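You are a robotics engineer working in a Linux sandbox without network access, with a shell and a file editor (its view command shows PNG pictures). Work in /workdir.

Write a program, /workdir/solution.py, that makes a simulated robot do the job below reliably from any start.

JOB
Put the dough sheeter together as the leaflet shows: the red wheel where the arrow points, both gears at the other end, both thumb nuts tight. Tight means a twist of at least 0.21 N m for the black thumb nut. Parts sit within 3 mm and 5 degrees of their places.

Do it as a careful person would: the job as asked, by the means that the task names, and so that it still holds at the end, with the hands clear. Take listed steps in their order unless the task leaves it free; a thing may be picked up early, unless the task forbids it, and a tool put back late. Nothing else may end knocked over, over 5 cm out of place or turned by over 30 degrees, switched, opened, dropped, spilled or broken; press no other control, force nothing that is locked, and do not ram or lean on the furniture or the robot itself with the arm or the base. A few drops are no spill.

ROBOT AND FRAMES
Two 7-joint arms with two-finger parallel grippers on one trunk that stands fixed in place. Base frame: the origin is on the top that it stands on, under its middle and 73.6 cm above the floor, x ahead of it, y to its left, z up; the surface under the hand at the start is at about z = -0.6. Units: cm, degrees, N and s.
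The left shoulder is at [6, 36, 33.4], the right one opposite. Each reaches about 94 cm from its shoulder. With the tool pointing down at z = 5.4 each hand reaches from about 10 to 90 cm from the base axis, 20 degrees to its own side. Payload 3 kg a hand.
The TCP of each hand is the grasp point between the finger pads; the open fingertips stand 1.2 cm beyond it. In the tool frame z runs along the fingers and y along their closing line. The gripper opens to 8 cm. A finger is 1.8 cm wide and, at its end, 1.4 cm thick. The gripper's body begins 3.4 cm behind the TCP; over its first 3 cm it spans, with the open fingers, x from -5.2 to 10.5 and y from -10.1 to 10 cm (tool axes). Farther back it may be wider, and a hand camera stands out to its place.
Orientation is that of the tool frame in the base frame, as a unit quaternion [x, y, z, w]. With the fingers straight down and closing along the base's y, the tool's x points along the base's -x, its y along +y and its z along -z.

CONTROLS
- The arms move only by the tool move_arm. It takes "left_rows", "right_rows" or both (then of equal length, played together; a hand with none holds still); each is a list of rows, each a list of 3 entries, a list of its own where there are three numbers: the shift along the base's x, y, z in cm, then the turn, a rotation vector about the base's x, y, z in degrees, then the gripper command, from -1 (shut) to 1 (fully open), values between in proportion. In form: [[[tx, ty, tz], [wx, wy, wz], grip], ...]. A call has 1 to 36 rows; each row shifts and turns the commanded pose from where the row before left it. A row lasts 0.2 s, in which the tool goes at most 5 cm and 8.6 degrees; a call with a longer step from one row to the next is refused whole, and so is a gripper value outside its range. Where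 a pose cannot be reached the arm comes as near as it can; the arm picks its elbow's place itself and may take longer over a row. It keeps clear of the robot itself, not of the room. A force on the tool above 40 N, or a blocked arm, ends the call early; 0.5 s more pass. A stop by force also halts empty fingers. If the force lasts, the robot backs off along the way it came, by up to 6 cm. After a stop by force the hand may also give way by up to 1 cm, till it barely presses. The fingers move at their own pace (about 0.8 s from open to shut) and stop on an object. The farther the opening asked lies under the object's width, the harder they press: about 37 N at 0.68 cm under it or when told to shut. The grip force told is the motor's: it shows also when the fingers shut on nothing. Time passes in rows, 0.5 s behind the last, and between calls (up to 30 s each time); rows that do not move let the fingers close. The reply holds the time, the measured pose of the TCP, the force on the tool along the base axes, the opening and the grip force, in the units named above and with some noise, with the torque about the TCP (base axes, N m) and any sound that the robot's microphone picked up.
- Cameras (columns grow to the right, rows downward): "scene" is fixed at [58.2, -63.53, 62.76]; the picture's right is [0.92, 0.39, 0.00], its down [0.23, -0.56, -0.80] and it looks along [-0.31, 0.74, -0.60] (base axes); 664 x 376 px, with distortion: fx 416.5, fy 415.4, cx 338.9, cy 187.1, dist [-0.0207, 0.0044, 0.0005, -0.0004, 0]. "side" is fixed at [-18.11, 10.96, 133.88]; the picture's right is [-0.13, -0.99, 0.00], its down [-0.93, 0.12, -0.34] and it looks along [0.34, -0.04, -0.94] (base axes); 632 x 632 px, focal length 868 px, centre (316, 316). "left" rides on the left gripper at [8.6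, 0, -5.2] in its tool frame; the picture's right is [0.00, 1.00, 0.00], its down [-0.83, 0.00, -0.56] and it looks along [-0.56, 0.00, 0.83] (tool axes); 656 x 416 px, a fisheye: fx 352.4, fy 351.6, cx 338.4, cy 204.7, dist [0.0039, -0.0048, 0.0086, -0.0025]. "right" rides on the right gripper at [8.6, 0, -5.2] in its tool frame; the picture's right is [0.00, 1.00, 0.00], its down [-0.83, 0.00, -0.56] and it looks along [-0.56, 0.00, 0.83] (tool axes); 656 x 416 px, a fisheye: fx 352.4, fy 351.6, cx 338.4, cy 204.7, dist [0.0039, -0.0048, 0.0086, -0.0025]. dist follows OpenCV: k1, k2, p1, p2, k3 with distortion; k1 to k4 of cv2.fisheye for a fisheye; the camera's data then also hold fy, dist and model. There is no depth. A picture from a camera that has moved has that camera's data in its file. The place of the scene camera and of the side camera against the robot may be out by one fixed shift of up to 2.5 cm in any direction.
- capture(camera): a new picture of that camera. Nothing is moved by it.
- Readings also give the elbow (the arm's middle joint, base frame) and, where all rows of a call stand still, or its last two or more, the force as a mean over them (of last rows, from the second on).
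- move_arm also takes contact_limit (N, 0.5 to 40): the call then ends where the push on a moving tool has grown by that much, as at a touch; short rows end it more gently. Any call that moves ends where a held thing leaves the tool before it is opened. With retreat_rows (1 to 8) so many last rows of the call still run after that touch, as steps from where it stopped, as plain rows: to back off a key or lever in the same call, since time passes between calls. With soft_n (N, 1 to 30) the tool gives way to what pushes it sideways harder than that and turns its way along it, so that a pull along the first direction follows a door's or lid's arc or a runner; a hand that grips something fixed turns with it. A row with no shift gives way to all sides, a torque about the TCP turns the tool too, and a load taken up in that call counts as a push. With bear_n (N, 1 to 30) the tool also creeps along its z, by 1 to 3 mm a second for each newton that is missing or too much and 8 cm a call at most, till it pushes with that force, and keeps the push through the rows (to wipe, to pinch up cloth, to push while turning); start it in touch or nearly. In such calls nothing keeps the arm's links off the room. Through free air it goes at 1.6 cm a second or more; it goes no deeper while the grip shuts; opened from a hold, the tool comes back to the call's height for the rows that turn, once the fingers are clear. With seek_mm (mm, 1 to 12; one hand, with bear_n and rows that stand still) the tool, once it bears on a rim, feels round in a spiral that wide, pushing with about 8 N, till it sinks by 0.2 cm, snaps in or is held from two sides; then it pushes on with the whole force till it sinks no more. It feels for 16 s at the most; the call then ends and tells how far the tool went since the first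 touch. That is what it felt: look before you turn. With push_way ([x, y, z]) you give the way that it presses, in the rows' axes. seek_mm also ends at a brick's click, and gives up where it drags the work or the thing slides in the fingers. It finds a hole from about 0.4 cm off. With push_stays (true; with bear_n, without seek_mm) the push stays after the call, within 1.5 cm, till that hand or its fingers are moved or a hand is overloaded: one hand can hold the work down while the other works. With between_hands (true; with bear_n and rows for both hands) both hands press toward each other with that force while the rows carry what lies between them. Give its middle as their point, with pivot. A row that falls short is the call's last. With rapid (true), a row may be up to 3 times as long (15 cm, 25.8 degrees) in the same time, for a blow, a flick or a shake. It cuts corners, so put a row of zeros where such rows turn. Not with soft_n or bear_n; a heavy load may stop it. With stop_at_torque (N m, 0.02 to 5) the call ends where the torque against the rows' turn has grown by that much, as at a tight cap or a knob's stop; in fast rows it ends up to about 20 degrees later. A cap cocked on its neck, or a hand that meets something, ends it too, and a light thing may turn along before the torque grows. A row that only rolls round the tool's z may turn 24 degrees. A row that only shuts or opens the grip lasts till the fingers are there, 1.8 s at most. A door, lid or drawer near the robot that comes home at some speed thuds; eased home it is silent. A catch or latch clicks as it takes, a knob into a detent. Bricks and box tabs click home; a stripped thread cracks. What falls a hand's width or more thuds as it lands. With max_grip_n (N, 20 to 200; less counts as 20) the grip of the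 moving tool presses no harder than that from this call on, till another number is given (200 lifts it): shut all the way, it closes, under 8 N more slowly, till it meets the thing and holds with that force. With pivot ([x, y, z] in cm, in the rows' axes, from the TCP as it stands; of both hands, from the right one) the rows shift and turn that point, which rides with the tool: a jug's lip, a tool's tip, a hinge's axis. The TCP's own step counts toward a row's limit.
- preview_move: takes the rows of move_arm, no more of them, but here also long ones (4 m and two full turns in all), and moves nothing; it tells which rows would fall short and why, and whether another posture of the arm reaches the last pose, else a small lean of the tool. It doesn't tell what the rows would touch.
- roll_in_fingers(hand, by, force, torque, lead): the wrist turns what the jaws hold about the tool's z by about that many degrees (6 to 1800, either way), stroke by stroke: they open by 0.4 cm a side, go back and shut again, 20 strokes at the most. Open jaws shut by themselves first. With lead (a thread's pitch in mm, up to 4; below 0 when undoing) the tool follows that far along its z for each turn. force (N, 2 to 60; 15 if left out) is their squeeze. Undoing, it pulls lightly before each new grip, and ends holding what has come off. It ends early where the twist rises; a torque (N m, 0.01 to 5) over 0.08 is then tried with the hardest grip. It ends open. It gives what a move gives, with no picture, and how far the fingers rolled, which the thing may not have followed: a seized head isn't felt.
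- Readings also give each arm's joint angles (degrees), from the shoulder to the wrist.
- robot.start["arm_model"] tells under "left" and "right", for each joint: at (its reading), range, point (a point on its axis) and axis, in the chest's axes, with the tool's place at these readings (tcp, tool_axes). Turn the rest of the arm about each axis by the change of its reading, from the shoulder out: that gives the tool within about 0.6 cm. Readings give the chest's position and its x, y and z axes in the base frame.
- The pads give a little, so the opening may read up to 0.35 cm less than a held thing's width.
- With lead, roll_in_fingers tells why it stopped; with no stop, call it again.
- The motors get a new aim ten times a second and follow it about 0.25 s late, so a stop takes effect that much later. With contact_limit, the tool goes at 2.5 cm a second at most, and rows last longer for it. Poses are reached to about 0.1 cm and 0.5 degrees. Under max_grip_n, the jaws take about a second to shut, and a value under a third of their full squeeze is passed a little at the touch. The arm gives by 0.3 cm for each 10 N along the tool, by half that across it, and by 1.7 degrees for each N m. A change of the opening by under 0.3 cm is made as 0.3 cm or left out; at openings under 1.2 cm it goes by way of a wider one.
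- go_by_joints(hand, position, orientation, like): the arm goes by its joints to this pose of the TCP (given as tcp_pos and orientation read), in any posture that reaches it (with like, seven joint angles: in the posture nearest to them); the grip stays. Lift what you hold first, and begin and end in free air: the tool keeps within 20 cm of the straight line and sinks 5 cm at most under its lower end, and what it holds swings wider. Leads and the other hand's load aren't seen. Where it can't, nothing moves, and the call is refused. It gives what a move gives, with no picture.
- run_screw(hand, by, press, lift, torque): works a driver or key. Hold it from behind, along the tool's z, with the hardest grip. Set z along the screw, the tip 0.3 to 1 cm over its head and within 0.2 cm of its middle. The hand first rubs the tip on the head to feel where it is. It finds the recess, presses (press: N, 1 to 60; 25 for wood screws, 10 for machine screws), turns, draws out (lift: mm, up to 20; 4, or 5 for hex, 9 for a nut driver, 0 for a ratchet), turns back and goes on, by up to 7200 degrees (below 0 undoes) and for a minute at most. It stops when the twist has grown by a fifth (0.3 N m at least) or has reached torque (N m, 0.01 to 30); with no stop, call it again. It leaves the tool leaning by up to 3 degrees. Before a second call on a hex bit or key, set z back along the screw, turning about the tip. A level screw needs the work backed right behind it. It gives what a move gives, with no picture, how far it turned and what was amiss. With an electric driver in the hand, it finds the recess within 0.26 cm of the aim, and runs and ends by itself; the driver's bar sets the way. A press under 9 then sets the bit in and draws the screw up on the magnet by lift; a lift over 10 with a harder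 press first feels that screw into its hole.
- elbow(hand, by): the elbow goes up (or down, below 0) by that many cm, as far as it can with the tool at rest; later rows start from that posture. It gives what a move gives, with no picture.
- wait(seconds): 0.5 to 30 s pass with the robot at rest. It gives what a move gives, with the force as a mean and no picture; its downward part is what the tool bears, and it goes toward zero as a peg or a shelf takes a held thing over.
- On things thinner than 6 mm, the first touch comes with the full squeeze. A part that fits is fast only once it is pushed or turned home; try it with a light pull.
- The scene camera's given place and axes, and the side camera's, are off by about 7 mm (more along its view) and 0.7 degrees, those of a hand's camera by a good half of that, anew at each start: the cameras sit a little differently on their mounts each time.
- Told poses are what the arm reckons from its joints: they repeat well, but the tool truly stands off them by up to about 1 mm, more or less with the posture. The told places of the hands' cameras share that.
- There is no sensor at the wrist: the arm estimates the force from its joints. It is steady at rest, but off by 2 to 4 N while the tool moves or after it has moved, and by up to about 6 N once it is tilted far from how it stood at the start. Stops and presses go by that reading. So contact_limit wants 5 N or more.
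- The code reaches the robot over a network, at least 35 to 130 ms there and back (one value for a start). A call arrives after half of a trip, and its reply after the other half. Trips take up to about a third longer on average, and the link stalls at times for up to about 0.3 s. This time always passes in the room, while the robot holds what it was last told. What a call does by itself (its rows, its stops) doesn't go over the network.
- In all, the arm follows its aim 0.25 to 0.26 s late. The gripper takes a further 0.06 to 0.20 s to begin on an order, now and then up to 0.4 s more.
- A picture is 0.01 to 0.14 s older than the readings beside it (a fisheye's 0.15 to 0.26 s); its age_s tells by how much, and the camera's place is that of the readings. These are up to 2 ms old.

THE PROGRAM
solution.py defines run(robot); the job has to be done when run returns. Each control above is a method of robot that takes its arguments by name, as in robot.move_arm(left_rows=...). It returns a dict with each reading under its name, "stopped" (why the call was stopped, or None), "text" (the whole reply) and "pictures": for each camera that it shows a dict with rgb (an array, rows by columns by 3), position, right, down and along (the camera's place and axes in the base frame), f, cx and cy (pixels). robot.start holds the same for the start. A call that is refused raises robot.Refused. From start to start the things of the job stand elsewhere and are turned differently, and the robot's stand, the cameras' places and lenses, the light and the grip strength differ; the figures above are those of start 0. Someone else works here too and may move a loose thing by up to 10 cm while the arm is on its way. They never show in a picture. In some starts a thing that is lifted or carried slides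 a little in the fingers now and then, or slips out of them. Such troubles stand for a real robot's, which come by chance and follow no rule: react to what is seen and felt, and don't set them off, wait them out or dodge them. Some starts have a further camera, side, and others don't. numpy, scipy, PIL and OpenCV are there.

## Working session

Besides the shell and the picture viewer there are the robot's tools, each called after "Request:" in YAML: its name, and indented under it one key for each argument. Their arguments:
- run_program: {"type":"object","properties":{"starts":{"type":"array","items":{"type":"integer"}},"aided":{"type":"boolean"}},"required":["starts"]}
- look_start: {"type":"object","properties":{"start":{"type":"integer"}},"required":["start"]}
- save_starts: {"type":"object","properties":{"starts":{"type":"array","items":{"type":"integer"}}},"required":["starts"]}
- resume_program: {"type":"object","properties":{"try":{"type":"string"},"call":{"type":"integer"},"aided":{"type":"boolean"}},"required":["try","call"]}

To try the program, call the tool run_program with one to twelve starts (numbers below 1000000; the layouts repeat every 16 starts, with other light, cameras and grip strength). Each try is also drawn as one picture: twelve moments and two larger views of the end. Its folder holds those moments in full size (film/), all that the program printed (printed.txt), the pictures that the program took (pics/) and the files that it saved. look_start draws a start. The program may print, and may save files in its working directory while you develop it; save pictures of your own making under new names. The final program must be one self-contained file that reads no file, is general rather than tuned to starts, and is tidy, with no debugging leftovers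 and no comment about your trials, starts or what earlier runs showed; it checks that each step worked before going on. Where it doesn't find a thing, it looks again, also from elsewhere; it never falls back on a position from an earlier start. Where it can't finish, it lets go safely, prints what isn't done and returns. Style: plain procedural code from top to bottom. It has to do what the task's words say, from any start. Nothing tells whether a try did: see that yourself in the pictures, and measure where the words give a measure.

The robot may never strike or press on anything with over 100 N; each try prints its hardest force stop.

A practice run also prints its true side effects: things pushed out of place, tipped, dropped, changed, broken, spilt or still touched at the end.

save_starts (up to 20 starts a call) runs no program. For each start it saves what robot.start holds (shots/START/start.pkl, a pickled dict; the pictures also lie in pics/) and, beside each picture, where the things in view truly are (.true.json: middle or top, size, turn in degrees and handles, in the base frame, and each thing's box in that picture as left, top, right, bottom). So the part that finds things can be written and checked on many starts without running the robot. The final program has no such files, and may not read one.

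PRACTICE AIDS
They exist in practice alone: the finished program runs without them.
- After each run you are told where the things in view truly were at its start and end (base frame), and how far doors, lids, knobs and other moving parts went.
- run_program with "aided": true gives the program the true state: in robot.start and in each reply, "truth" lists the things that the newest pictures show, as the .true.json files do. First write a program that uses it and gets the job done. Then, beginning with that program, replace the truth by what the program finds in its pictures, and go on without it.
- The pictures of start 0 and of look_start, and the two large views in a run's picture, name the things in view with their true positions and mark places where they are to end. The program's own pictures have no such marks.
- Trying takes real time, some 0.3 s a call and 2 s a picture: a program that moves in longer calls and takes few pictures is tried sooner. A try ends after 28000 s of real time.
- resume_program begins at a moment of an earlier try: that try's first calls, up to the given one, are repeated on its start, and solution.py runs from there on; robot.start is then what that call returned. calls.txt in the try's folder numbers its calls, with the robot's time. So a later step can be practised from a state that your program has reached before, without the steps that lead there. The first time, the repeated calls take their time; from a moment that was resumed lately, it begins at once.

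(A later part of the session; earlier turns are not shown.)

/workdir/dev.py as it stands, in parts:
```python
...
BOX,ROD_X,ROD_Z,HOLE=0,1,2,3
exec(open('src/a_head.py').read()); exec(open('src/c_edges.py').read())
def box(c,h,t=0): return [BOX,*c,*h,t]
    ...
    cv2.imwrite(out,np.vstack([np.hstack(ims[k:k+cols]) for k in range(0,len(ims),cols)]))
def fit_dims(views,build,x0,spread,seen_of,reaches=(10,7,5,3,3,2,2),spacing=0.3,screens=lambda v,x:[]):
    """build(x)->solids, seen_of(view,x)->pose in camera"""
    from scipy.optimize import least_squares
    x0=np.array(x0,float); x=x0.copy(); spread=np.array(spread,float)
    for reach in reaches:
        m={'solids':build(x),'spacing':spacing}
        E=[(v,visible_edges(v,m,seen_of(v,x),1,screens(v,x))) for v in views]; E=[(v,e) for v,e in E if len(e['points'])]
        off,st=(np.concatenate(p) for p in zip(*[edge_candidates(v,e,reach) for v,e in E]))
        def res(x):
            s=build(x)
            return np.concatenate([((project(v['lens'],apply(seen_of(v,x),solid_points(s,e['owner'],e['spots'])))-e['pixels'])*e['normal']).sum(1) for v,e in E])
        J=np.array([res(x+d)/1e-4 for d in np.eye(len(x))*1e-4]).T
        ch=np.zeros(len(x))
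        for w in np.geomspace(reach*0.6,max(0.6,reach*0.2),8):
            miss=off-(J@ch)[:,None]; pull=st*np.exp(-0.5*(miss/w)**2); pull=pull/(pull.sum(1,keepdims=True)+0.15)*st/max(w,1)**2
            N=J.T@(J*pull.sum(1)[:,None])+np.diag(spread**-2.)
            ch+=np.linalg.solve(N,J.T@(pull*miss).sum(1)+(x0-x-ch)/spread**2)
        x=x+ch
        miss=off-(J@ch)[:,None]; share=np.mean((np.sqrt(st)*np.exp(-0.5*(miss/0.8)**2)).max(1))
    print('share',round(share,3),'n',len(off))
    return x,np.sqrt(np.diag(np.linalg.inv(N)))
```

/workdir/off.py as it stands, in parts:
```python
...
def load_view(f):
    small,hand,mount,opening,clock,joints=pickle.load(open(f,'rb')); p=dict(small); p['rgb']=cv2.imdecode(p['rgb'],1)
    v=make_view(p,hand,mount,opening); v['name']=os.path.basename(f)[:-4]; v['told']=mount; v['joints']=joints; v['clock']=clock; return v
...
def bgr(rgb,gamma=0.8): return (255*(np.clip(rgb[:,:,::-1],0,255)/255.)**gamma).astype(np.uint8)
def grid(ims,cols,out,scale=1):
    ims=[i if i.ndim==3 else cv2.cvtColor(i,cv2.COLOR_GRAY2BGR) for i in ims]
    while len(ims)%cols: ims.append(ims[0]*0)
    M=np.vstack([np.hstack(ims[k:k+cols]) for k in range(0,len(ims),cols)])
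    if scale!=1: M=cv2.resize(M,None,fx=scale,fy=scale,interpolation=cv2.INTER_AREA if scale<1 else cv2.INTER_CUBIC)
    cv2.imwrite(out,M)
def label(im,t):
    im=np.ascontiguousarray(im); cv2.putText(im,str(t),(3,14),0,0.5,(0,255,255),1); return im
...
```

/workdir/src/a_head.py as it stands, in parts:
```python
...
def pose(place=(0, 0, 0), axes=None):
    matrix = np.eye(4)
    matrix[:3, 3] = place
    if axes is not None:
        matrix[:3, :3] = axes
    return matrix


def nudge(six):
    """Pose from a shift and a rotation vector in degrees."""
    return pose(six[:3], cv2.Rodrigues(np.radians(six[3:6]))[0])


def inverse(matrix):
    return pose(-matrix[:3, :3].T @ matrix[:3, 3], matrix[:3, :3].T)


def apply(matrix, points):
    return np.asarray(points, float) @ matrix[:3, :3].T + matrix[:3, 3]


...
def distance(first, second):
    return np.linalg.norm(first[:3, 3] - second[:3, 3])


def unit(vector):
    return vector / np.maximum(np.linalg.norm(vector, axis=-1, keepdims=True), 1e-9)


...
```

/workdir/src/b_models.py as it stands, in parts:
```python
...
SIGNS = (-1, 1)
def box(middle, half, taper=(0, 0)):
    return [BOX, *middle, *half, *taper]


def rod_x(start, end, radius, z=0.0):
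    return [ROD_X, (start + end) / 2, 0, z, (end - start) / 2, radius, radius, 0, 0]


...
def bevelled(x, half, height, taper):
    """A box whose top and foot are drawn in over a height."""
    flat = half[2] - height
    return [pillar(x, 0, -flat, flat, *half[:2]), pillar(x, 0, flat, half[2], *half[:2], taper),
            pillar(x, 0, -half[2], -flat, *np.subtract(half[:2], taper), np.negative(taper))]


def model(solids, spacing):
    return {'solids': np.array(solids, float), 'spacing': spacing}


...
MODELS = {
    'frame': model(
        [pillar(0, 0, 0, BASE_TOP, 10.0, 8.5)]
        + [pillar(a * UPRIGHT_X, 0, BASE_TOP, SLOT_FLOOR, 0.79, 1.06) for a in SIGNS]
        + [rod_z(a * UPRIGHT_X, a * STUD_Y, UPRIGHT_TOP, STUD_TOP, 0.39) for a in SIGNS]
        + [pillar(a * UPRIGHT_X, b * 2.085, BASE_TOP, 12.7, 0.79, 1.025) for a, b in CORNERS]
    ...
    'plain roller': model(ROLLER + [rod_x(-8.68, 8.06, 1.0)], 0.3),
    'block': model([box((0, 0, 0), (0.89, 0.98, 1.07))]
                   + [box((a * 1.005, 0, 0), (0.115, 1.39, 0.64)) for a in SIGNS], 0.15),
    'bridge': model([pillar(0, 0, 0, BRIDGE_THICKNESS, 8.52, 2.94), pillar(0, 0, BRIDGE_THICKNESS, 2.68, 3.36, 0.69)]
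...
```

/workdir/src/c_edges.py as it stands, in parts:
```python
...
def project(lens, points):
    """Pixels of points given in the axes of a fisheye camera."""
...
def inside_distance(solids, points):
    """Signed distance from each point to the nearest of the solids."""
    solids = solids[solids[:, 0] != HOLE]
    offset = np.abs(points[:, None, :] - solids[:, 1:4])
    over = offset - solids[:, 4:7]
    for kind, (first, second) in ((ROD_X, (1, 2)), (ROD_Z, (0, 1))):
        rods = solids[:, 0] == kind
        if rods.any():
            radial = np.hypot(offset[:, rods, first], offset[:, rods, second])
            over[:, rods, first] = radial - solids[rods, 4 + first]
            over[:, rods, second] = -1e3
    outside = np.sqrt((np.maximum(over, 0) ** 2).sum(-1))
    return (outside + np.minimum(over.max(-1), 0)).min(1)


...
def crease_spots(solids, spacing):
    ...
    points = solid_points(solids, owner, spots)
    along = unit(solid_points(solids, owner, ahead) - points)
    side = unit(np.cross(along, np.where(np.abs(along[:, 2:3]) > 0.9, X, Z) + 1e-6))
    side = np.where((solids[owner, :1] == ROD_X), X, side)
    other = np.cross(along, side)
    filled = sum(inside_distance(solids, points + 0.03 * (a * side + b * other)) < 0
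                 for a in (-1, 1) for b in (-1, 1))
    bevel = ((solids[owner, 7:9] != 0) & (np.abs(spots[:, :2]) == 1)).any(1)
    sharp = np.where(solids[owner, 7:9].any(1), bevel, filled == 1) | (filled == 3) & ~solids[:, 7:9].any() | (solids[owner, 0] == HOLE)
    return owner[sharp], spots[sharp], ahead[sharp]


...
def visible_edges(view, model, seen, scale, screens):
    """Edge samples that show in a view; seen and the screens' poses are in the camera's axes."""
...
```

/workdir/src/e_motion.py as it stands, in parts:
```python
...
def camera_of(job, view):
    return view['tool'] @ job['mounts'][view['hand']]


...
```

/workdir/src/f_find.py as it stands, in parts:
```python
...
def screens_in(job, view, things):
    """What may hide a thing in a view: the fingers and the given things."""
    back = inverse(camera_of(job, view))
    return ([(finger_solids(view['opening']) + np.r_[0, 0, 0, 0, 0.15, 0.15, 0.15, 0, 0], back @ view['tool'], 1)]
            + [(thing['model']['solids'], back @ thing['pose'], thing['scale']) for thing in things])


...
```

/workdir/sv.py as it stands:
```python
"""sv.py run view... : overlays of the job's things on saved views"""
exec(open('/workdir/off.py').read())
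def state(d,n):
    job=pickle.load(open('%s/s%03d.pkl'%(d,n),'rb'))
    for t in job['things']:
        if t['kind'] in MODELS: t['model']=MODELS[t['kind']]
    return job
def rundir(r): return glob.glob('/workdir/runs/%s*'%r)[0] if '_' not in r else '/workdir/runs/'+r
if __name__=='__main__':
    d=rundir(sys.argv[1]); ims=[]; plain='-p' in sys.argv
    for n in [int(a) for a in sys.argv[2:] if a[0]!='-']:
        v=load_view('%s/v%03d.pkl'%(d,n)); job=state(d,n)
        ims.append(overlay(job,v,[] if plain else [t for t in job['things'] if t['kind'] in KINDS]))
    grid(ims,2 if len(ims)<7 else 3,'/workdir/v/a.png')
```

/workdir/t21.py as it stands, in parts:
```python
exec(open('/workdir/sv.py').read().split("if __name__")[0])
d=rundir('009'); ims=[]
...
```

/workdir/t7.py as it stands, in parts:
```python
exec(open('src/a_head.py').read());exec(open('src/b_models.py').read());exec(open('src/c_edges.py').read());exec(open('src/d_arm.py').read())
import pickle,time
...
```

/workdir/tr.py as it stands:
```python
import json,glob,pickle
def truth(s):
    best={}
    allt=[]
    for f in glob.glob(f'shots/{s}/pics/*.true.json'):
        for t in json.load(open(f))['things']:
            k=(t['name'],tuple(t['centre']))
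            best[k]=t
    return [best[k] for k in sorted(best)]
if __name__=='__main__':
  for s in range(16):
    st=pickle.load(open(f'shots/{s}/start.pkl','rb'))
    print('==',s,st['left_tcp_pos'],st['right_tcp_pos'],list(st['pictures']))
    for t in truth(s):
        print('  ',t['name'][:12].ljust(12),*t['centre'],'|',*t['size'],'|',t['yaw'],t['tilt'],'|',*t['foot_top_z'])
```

```bash
cd /workdir && python3 - <<'EOF'
s=open('src/c_edges.py').read()
s=s.replace("    sharp = np.where(solids[owner, 7:9].any(1), bevel, filled == 1) | (filled == 3) & ~solids[:, 7:9].any() | (solids[owner, 0] == HOLE)\n","    sharp = (filled % 2 == 1) | bevel | (solids[owner, 0] == HOLE)\n")
s=s.replace("    over = offset - solids[:, 4:7]\n","    over = offset - solids[:, 4:7]\n    over[..., :2] += np.minimum(solids[:, 7:9], 0)\n")
open('src/c_edges.py','w').write(s)
s=open('sv.py').read()
s=s.replace("        if t['kind'] in MODELS: t['model']=MODELS[t['kind']]\n","        fresh(t)\n")
open('sv.py','w').write(s)
s=open('t17.py').read()
s=s.replace("        if t['kind'] in MODELS: t['model']=MODELS[t['kind']]\n","        fresh(t)\n")
open('t17.py','w').write(s)
open('off.py','a').write('''def fresh(t):
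    if t['kind'] in MODELS: t['model']=MODELS[t['kind']]
    elif t['model']['solids'].shape[1]==8: t['model']=model(np.c_[t['model']['solids'],np.zeros(len(t['model']['solids']))],t['model']['spacing'])
''')
EOF
cat > t22.py <<'EOF'
exec(open('/workdir/sv.py').read().split("if __name__")[0])
src=open('dev.py').read(); exec(src[src.index('def fit_dims'):])
d=rundir('009'); job=state(d,90); s=job['frame']['scale']
groups=[(30,31,32,33),(39,40,41,42,43,44),(65,66,67,68,69,70,71,72,73,74,77,80),(34,35,36),(45,46,47)]
V=[];P=[]
for g,ns in enumerate(groups):
    j=state(d,ns[-1] if g<3 else ns[0]); v=load_view('%s/v%03d.pkl'%(d,ns[-1]))
    t=min([t for t in j['things'] if t['kind']=='block' and not t['placed']],key=lambda t:distance(t['pose'],v['tool']))
    P.append(t['pose'] if g<3 else j['held']['seat'])
    for n in ns:
        v=load_view('%s/v%03d.pkl'%(d,n)); v['g']=g; v['i']=len(V); V.append(v)
def build(x):
    hx,hy,hz,ch,cw,fo,ft,fy,fz,th,tw=x[:11]*s
    return np.array(bevelled(0,(hx,hy,hz),ch,(0,cw))+sum([bevelled(a*(fo-ft/2),(ft/2,fy,fz),th,(tw,0)) for a in SIGNS],[]))
def seen(v,x):
    at=P[v['g']]@nudge(x[11+6*v['g']:17+6*v['g']]); 
    if v['g']>=3: at=v['tool']@at
    return pose((*x[41+2*v['i']:43+2*v['i']],0))@inverse(camera_of(job,v))@at
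x0=np.r_[.86,.98,1.07,.15,.12,1.13,.27,1.39,.7,.25,.07,np.zeros(30+2*len(V))]
sp=np.r_[[.1,.1,.1,.1,.1,.02,.1,.1,.1,.1,.05],np.tile([.1,.1,.1,.1,.1,2],3),np.tile([.1,.1,.1,1,1,1],2),[0.05]*(2*len(V))]
x,sd=fit_dims(V,build,x0,sp,seen,reaches=(5,4,3,3,2,2,2),spacing=0.15,screens=lambda v,x:screens_in(job,v,[]))
np.set_printoptions(precision=3); print(x[:11],'\n',sd[:11]); print(x[11:41].reshape(5,6))
ims=[]
for v in [V[i] for i in (0,1,3,9,15,21,22,24,25)]:
    S=seen(v,x); sc=np.linalg.norm(S[:3,3])/2.8; c=project(v['lens'],S[:3,3])
    im=cv2.resize(bgr(v['rgb'],0.55),None,fx=sc,fy=sc,interpolation=cv2.INTER_CUBIC)
    for p in visible_edges(v,model(build(x),0.1),S,1,screens_in(job,v,[]))['pixels']: cv2.circle(im,tuple(np.round((p+0.5)*sc-0.5).astype(int)),1,(255,0,255),-1)
    ims.append(label(cv2.getRectSubPix(im,(460,460),tuple(map(float,np.round(c*sc)))),v['name']))
grid(ims,3,'v/a.png')
EOF
python3 t22.py
```

```text
share 0.583 n 12473
[ 0.873  1.     1.005  0.001 -0.     1.141  0.286  1.382  0.665  0.155  0.054] 
 [0.001 0.002 0.004 0.004 0.003 0.002 0.003 0.003 0.005 0.008 0.002]
[[-0.015 -0.019  0.025  0.06  -0.081  0.906]
 [-0.011  0.097  0.012  0.05   0.137  1.741]
 [ 0.009  0.029  0.069  0.219  0.064  1.857]
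 [-0.026 -0.032  0.003  2.44   0.914  1.211]
 [-0.003  0.11  -0.264 -5.411 -0.648 -0.638]]
```

View /workdir/v/a.png

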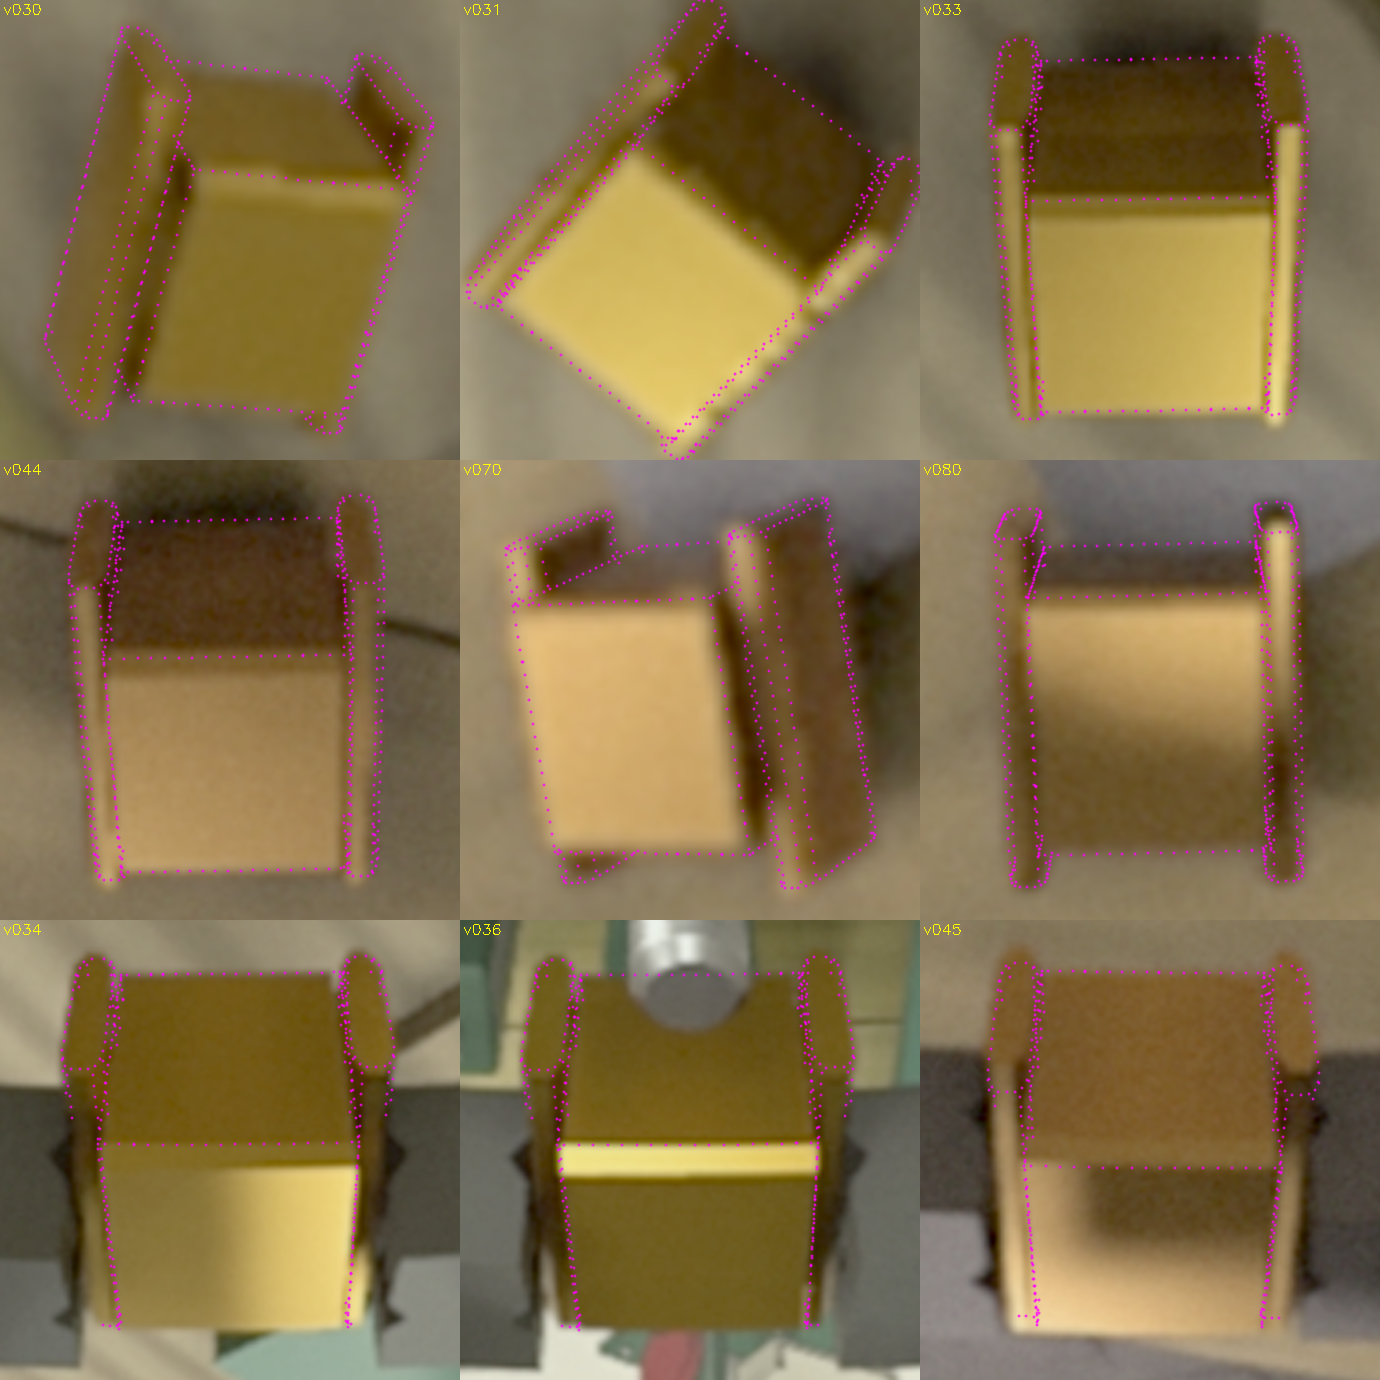

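```bash
cd /workdir && sed -i 's/^x0=.*/x0=np.r_[.87,.99,1.1,.15,.15,1.13,.27,1.39,.68,.2,.06,np.zeros(30+2*len(V))]/; s/^sp=np.r_\[\[.1,.1,.1,.1,.1,.02,.1,.1,.1,.1,.05\]/sp=np.r_[[.1,.1,.002,.001,.001,.02,.1,.1,.1,.1,.05]/; s/reaches=(5,4,3,3,2,2,2)/reaches=(4,3,3,2,2,2,2)/' t22.py && python3 - <<'EOF'
s=open('/workdir/t22.py').read()
s=s.replace("    P.append(t['pose'] if g<3 else j['held']['seat'])","""    if g>=3:
        S=j['held']['seat']; y=np.sign(S[1,0])*Y; z=unit(S[:3,2]*(1,0,1)); S[:3,:3]=np.c_[y,np.cross(z,y),z]
    P.append(t['pose'] if g<3 else j['held']['seat'])""").replace("np.tile([.1,.1,.1,1,1,1],2)","np.tile([.1,.1,.1,.3,.3,.3],2)").replace("screens=lambda v,x:screens_in(job,v,[]))","screens=lambda v,x:[] if v['g']>2 else screens_in(job,v,[]))")
s=s.replace("np.set_printoptions(precision=3);","x0=x.copy(); sp[2:5]=.05; x,sd=fit_dims(V,build,x0,sp,seen,reaches=(1.5,1.5,1.5),spacing=0.15,screens=lambda v,x:screens_in(job,v,[]))\nnp.set_printoptions(precision=3);")
open('/workdir/t22.py','w').write(s)
EOF
python3 t22.py; python3 -c "
from tr import truth
import numpy as np
for s in range(16):
    T=truth(s); print(s,[ (t['name'][:9],t['size']) for t in T if t['tilt']==0 and t['name'][:5] in ('brass','black')][:4][::3], [t['size'] for t in T if 'plain' in t['name']])"
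```

```text
share 0.552 n 10370
share 0.564 n 10271
[0.859 1.025 1.087 0.137 0.101 1.139 0.28  1.393 0.657 0.146 0.038] 
 [0.002 0.003 0.004 0.005 0.004 0.002 0.003 0.003 0.005 0.008 0.002]
[[ 0.017 -0.037  0.026  0.041  0.067 -0.061]
 [ 0.01   0.078  0.018  0.102  0.133  1.902]
 [ 0.001  0.02   0.065 -0.131  0.117  1.923]
 [-0.002 -0.04   0.021  0.095 -0.18  -0.062]
 [-0.016  0.118 -0.088  0.155  0.298  0.116]]
0 [('black thu', [3.0, 3.0, 1.5]), ('brass blo', [2.3, 2.8, 2.2])] [[17.6, 4.1, 4.1]]
1 [('black thu', [2.9, 2.9, 1.4]), ('brass blo', [2.2, 2.7, 2.1])] [[16.6, 3.9, 3.9]]
2 [('black thu', [3.0, 3.0, 1.5]), ('brass blo', [2.3, 2.8, 2.2])] [[17.3, 4.0, 4.0]]
3 [('black thu', [3.1, 3.1, 1.5]), ('brass blo', [2.3, 2.8, 2.2])] [[17.7, 4.1, 4.1]]
4 [('black thu', [3.0, 3.0, 1.5]), ('brass blo', [2.3, 2.8, 2.2])] [[17.2, 4.0, 4.0]]
5 [('black thu', [2.8, 2.8, 1.4]), ('brass blo', [2.2, 2.7, 2.1])] [[16.5, 3.8, 3.8]]
6 [('black thu', [3.2, 3.2, 1.6]), ('brass blo', [2.4, 3.0, 2.3])] [[18.3, 4.3, 4.3]]
7 [('black thu', [2.9, 2.9, 1.5]), ('brass blo', [2.2, 2.7, 2.1])] [[16.9, 3.9, 3.9]]
8 [('black thu', [3.1, 3.1, 1.5]), ('brass blo', [2.3, 2.9, 2.3])] [[17.9, 4.2, 4.2]]
9 [('black thu', [3.0, 3.0, 1.5]), ('brass blo', [2.3, 2.8, 2.2])] [[17.5, 4.1, 4.1]]
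10 [('black thu', [3.2, 3.2, 1.6]), ('brass blo', [2.4, 3.0, 2.3])] [[18.6, 4.3, 4.3]]
11 [('black thu', [2.9, 2.9, 1.5]), ('brass blo', [2.2, 2.7, 2.2])] [[17.0, 4.0, 4.0]]
12 [('black thu', [2.9, 2.9, 1.4]), ('brass blo', [2.2, 2.7, 2.1])] [[16.8, 3.9, 3.9]]
13 [('black thu', [2.8, 2.8, 1.4]), ('brass blo', [2.1, 2.6, 2.0])] [[16.2, 3.8, 3.8]]
14 [('black thu', [2.9, 2.9, 1.5]), ('brass blo', [2.2, 2.7, 2.2])] [[17.0, 4.0, 4.0]]
15 [('black thu', [3.1, 3.1, 1.6]), ('brass blo', [2.4, 2.9, 2.3])] [[18.1, 4.2, 4.2]]
```

View /workdir/v/a.png

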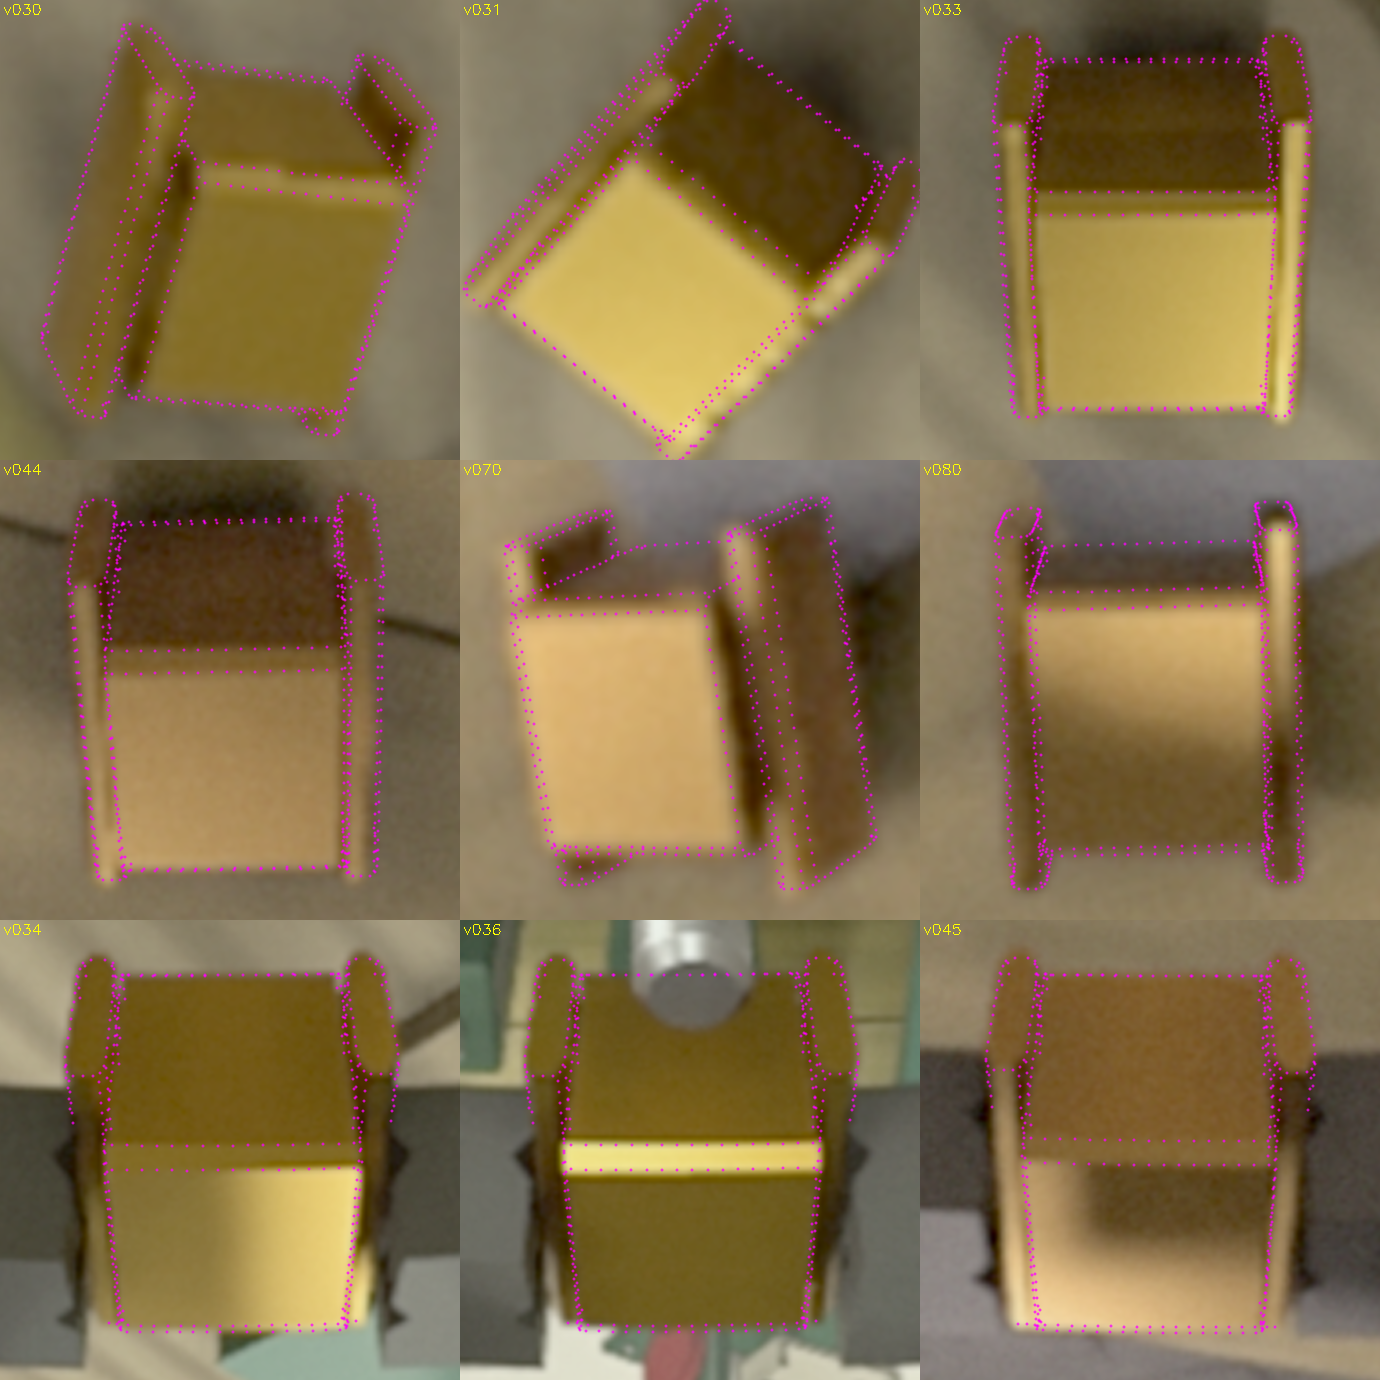

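```bash
cd /workdir && python3 - <<'EOF'
s=open('src/b_models.py').read()
s=s.replace("""    'block': model([box((0, 0, 0), (0.89, 0.98, 1.07))]
                   + [box((a * 1.005, 0, 0), (0.115, 1.39, 0.64)) for a in SIGNS], 0.15),""","""    'block': model(bevelled(0, (0.85, 1.01, 1.1), 0.14, (0, 0.12))
                   + [solid for a in SIGNS for solid in bevelled(a * 0.995, (0.14, 1.4, 0.67), 0.16, (0.045, 0))], 0.25),""")
open('src/b_models.py','w').write(s)
EOF
cat > t23.py <<'EOF'
exec(open('/workdir/sv.py').read().split("if __name__")[0])
src=open('dev.py').read(); exec(src[src.index('def fit_dims'):])
d=rundir('009'); job=state(d,90); s=job['frame']['scale']
groups=[('wheel',(21,22,23,24)),('plain',(50,51,52,53)),('plain',(55,56,57,58,59)),('wheel',(29,35,36,37,38,46,49)),('plain',(64,))]
V=[];P=[]
for g,(k,ns) in enumerate(groups):
    j=state(d,ns[-1]); t=[t for t in j['things'] if t['kind']==k+' roller'][0]
    P.append(t['pose'])
    for n in ns:
        v=load_view('%s/v%03d.pkl'%(d,n)); v['g']=g; v['i']=len(V); V.append(v)
N=14
def build(x,k):
    L,R,SL,SR,g0,g1,gr,jr,w0,w1,wr,pe,_,_=x[:N]*s
    return np.array([rod_x(-L,L,R),rod_x(-SL,SL,SR),rod_x(g0,g1,gr)]+([rod_x(g1,w0,jr),rod_x(w0,w1,wr)] if k=='wheel' else [rod_x(g1,pe,jr)]))
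def seen(v,x):
    at=P[v['g']]@nudge(x[N+6*v['g']:N+6+6*v['g']])
    return pose((*x[N+30+2*v['i']:N+32+2*v['i']],0))@inverse(camera_of(job,v))@at
x=np.r_[6,2.02,6.24,1.35,-9.55,-8.68,2.15,1.0,8.67,9.9,3.42,8.06,0,0,np.zeros(30+2*len(V))]
for k in ('wheel','plain'):
    sp=np.r_[[.1]*N,np.tile([.2,.2,.2,.01,1,1],5),[0.03]*(2*len(V))]
    x,sd=fit_dims([v for v in V if groups[v['g']][0]==k],lambda x:build(x,k),x,sp,seen,reaches=(5,4,3,2,2),spacing=0.2,screens=lambda v,x:screens_in(job,v,[job['frame']]))
    np.set_printoptions(precision=3); print(k,x[:N])
print(x[N:N+30].reshape(5,6))
for g in (3,4): print(apply(inverse(job['frame']['pose']),(P[g]@nudge(x[N+6*g:N+6+6*g]))[:3,3])/s)
ims=[]
for v in [V[i] for i in (0,3,5,7,12,16)]:
    S=seen(v,x); sc=1.5
    im=cv2.resize(bgr(v['rgb'],0.6),None,fx=sc,fy=sc,interpolation=cv2.INTER_CUBIC)
    for p in visible_edges(v,model(build(x,groups[v['g']][0]),0.25),S,1,screens_in(job,v,[job['frame']]))['pixels']: cv2.circle(im,tuple(np.round((p+0.5)*sc-0.5).astype(int)),1,(255,0,255),-1)
    ims.append(label(im[:,140:840],v['name']))
grid(ims,2,'v/a.png')
EOF
python3 t23.py
```

```text
share 0.598 n 4444
wheel [ 5.98   2.024  6.23   1.31  -9.471 -8.635  2.184  1.013  8.688  9.879  3.433  8.06   0.     0.   ]
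share 0.551 n 3535
plain [ 5.971  2.007  6.216  1.314 -9.481 -8.654  2.174  1.     8.688  9.879  3.433  8.055  0.     0.   ]
[[-0.03  -0.012 -0.083 -0.     0.246  0.008]
 [ 0.044  0.061 -0.122 -0.     0.366  0.156]
 [ 0.003 -0.011  0.004 -0.     0.031 -0.116]
 [-0.006  0.059 -0.031 -0.     0.07   0.209]
 [ 0.051  0.003  0.178 -0.    -0.352 -0.017]]
[-0.006  0.058  5.389]
[0.051 0.003 9.737]
```

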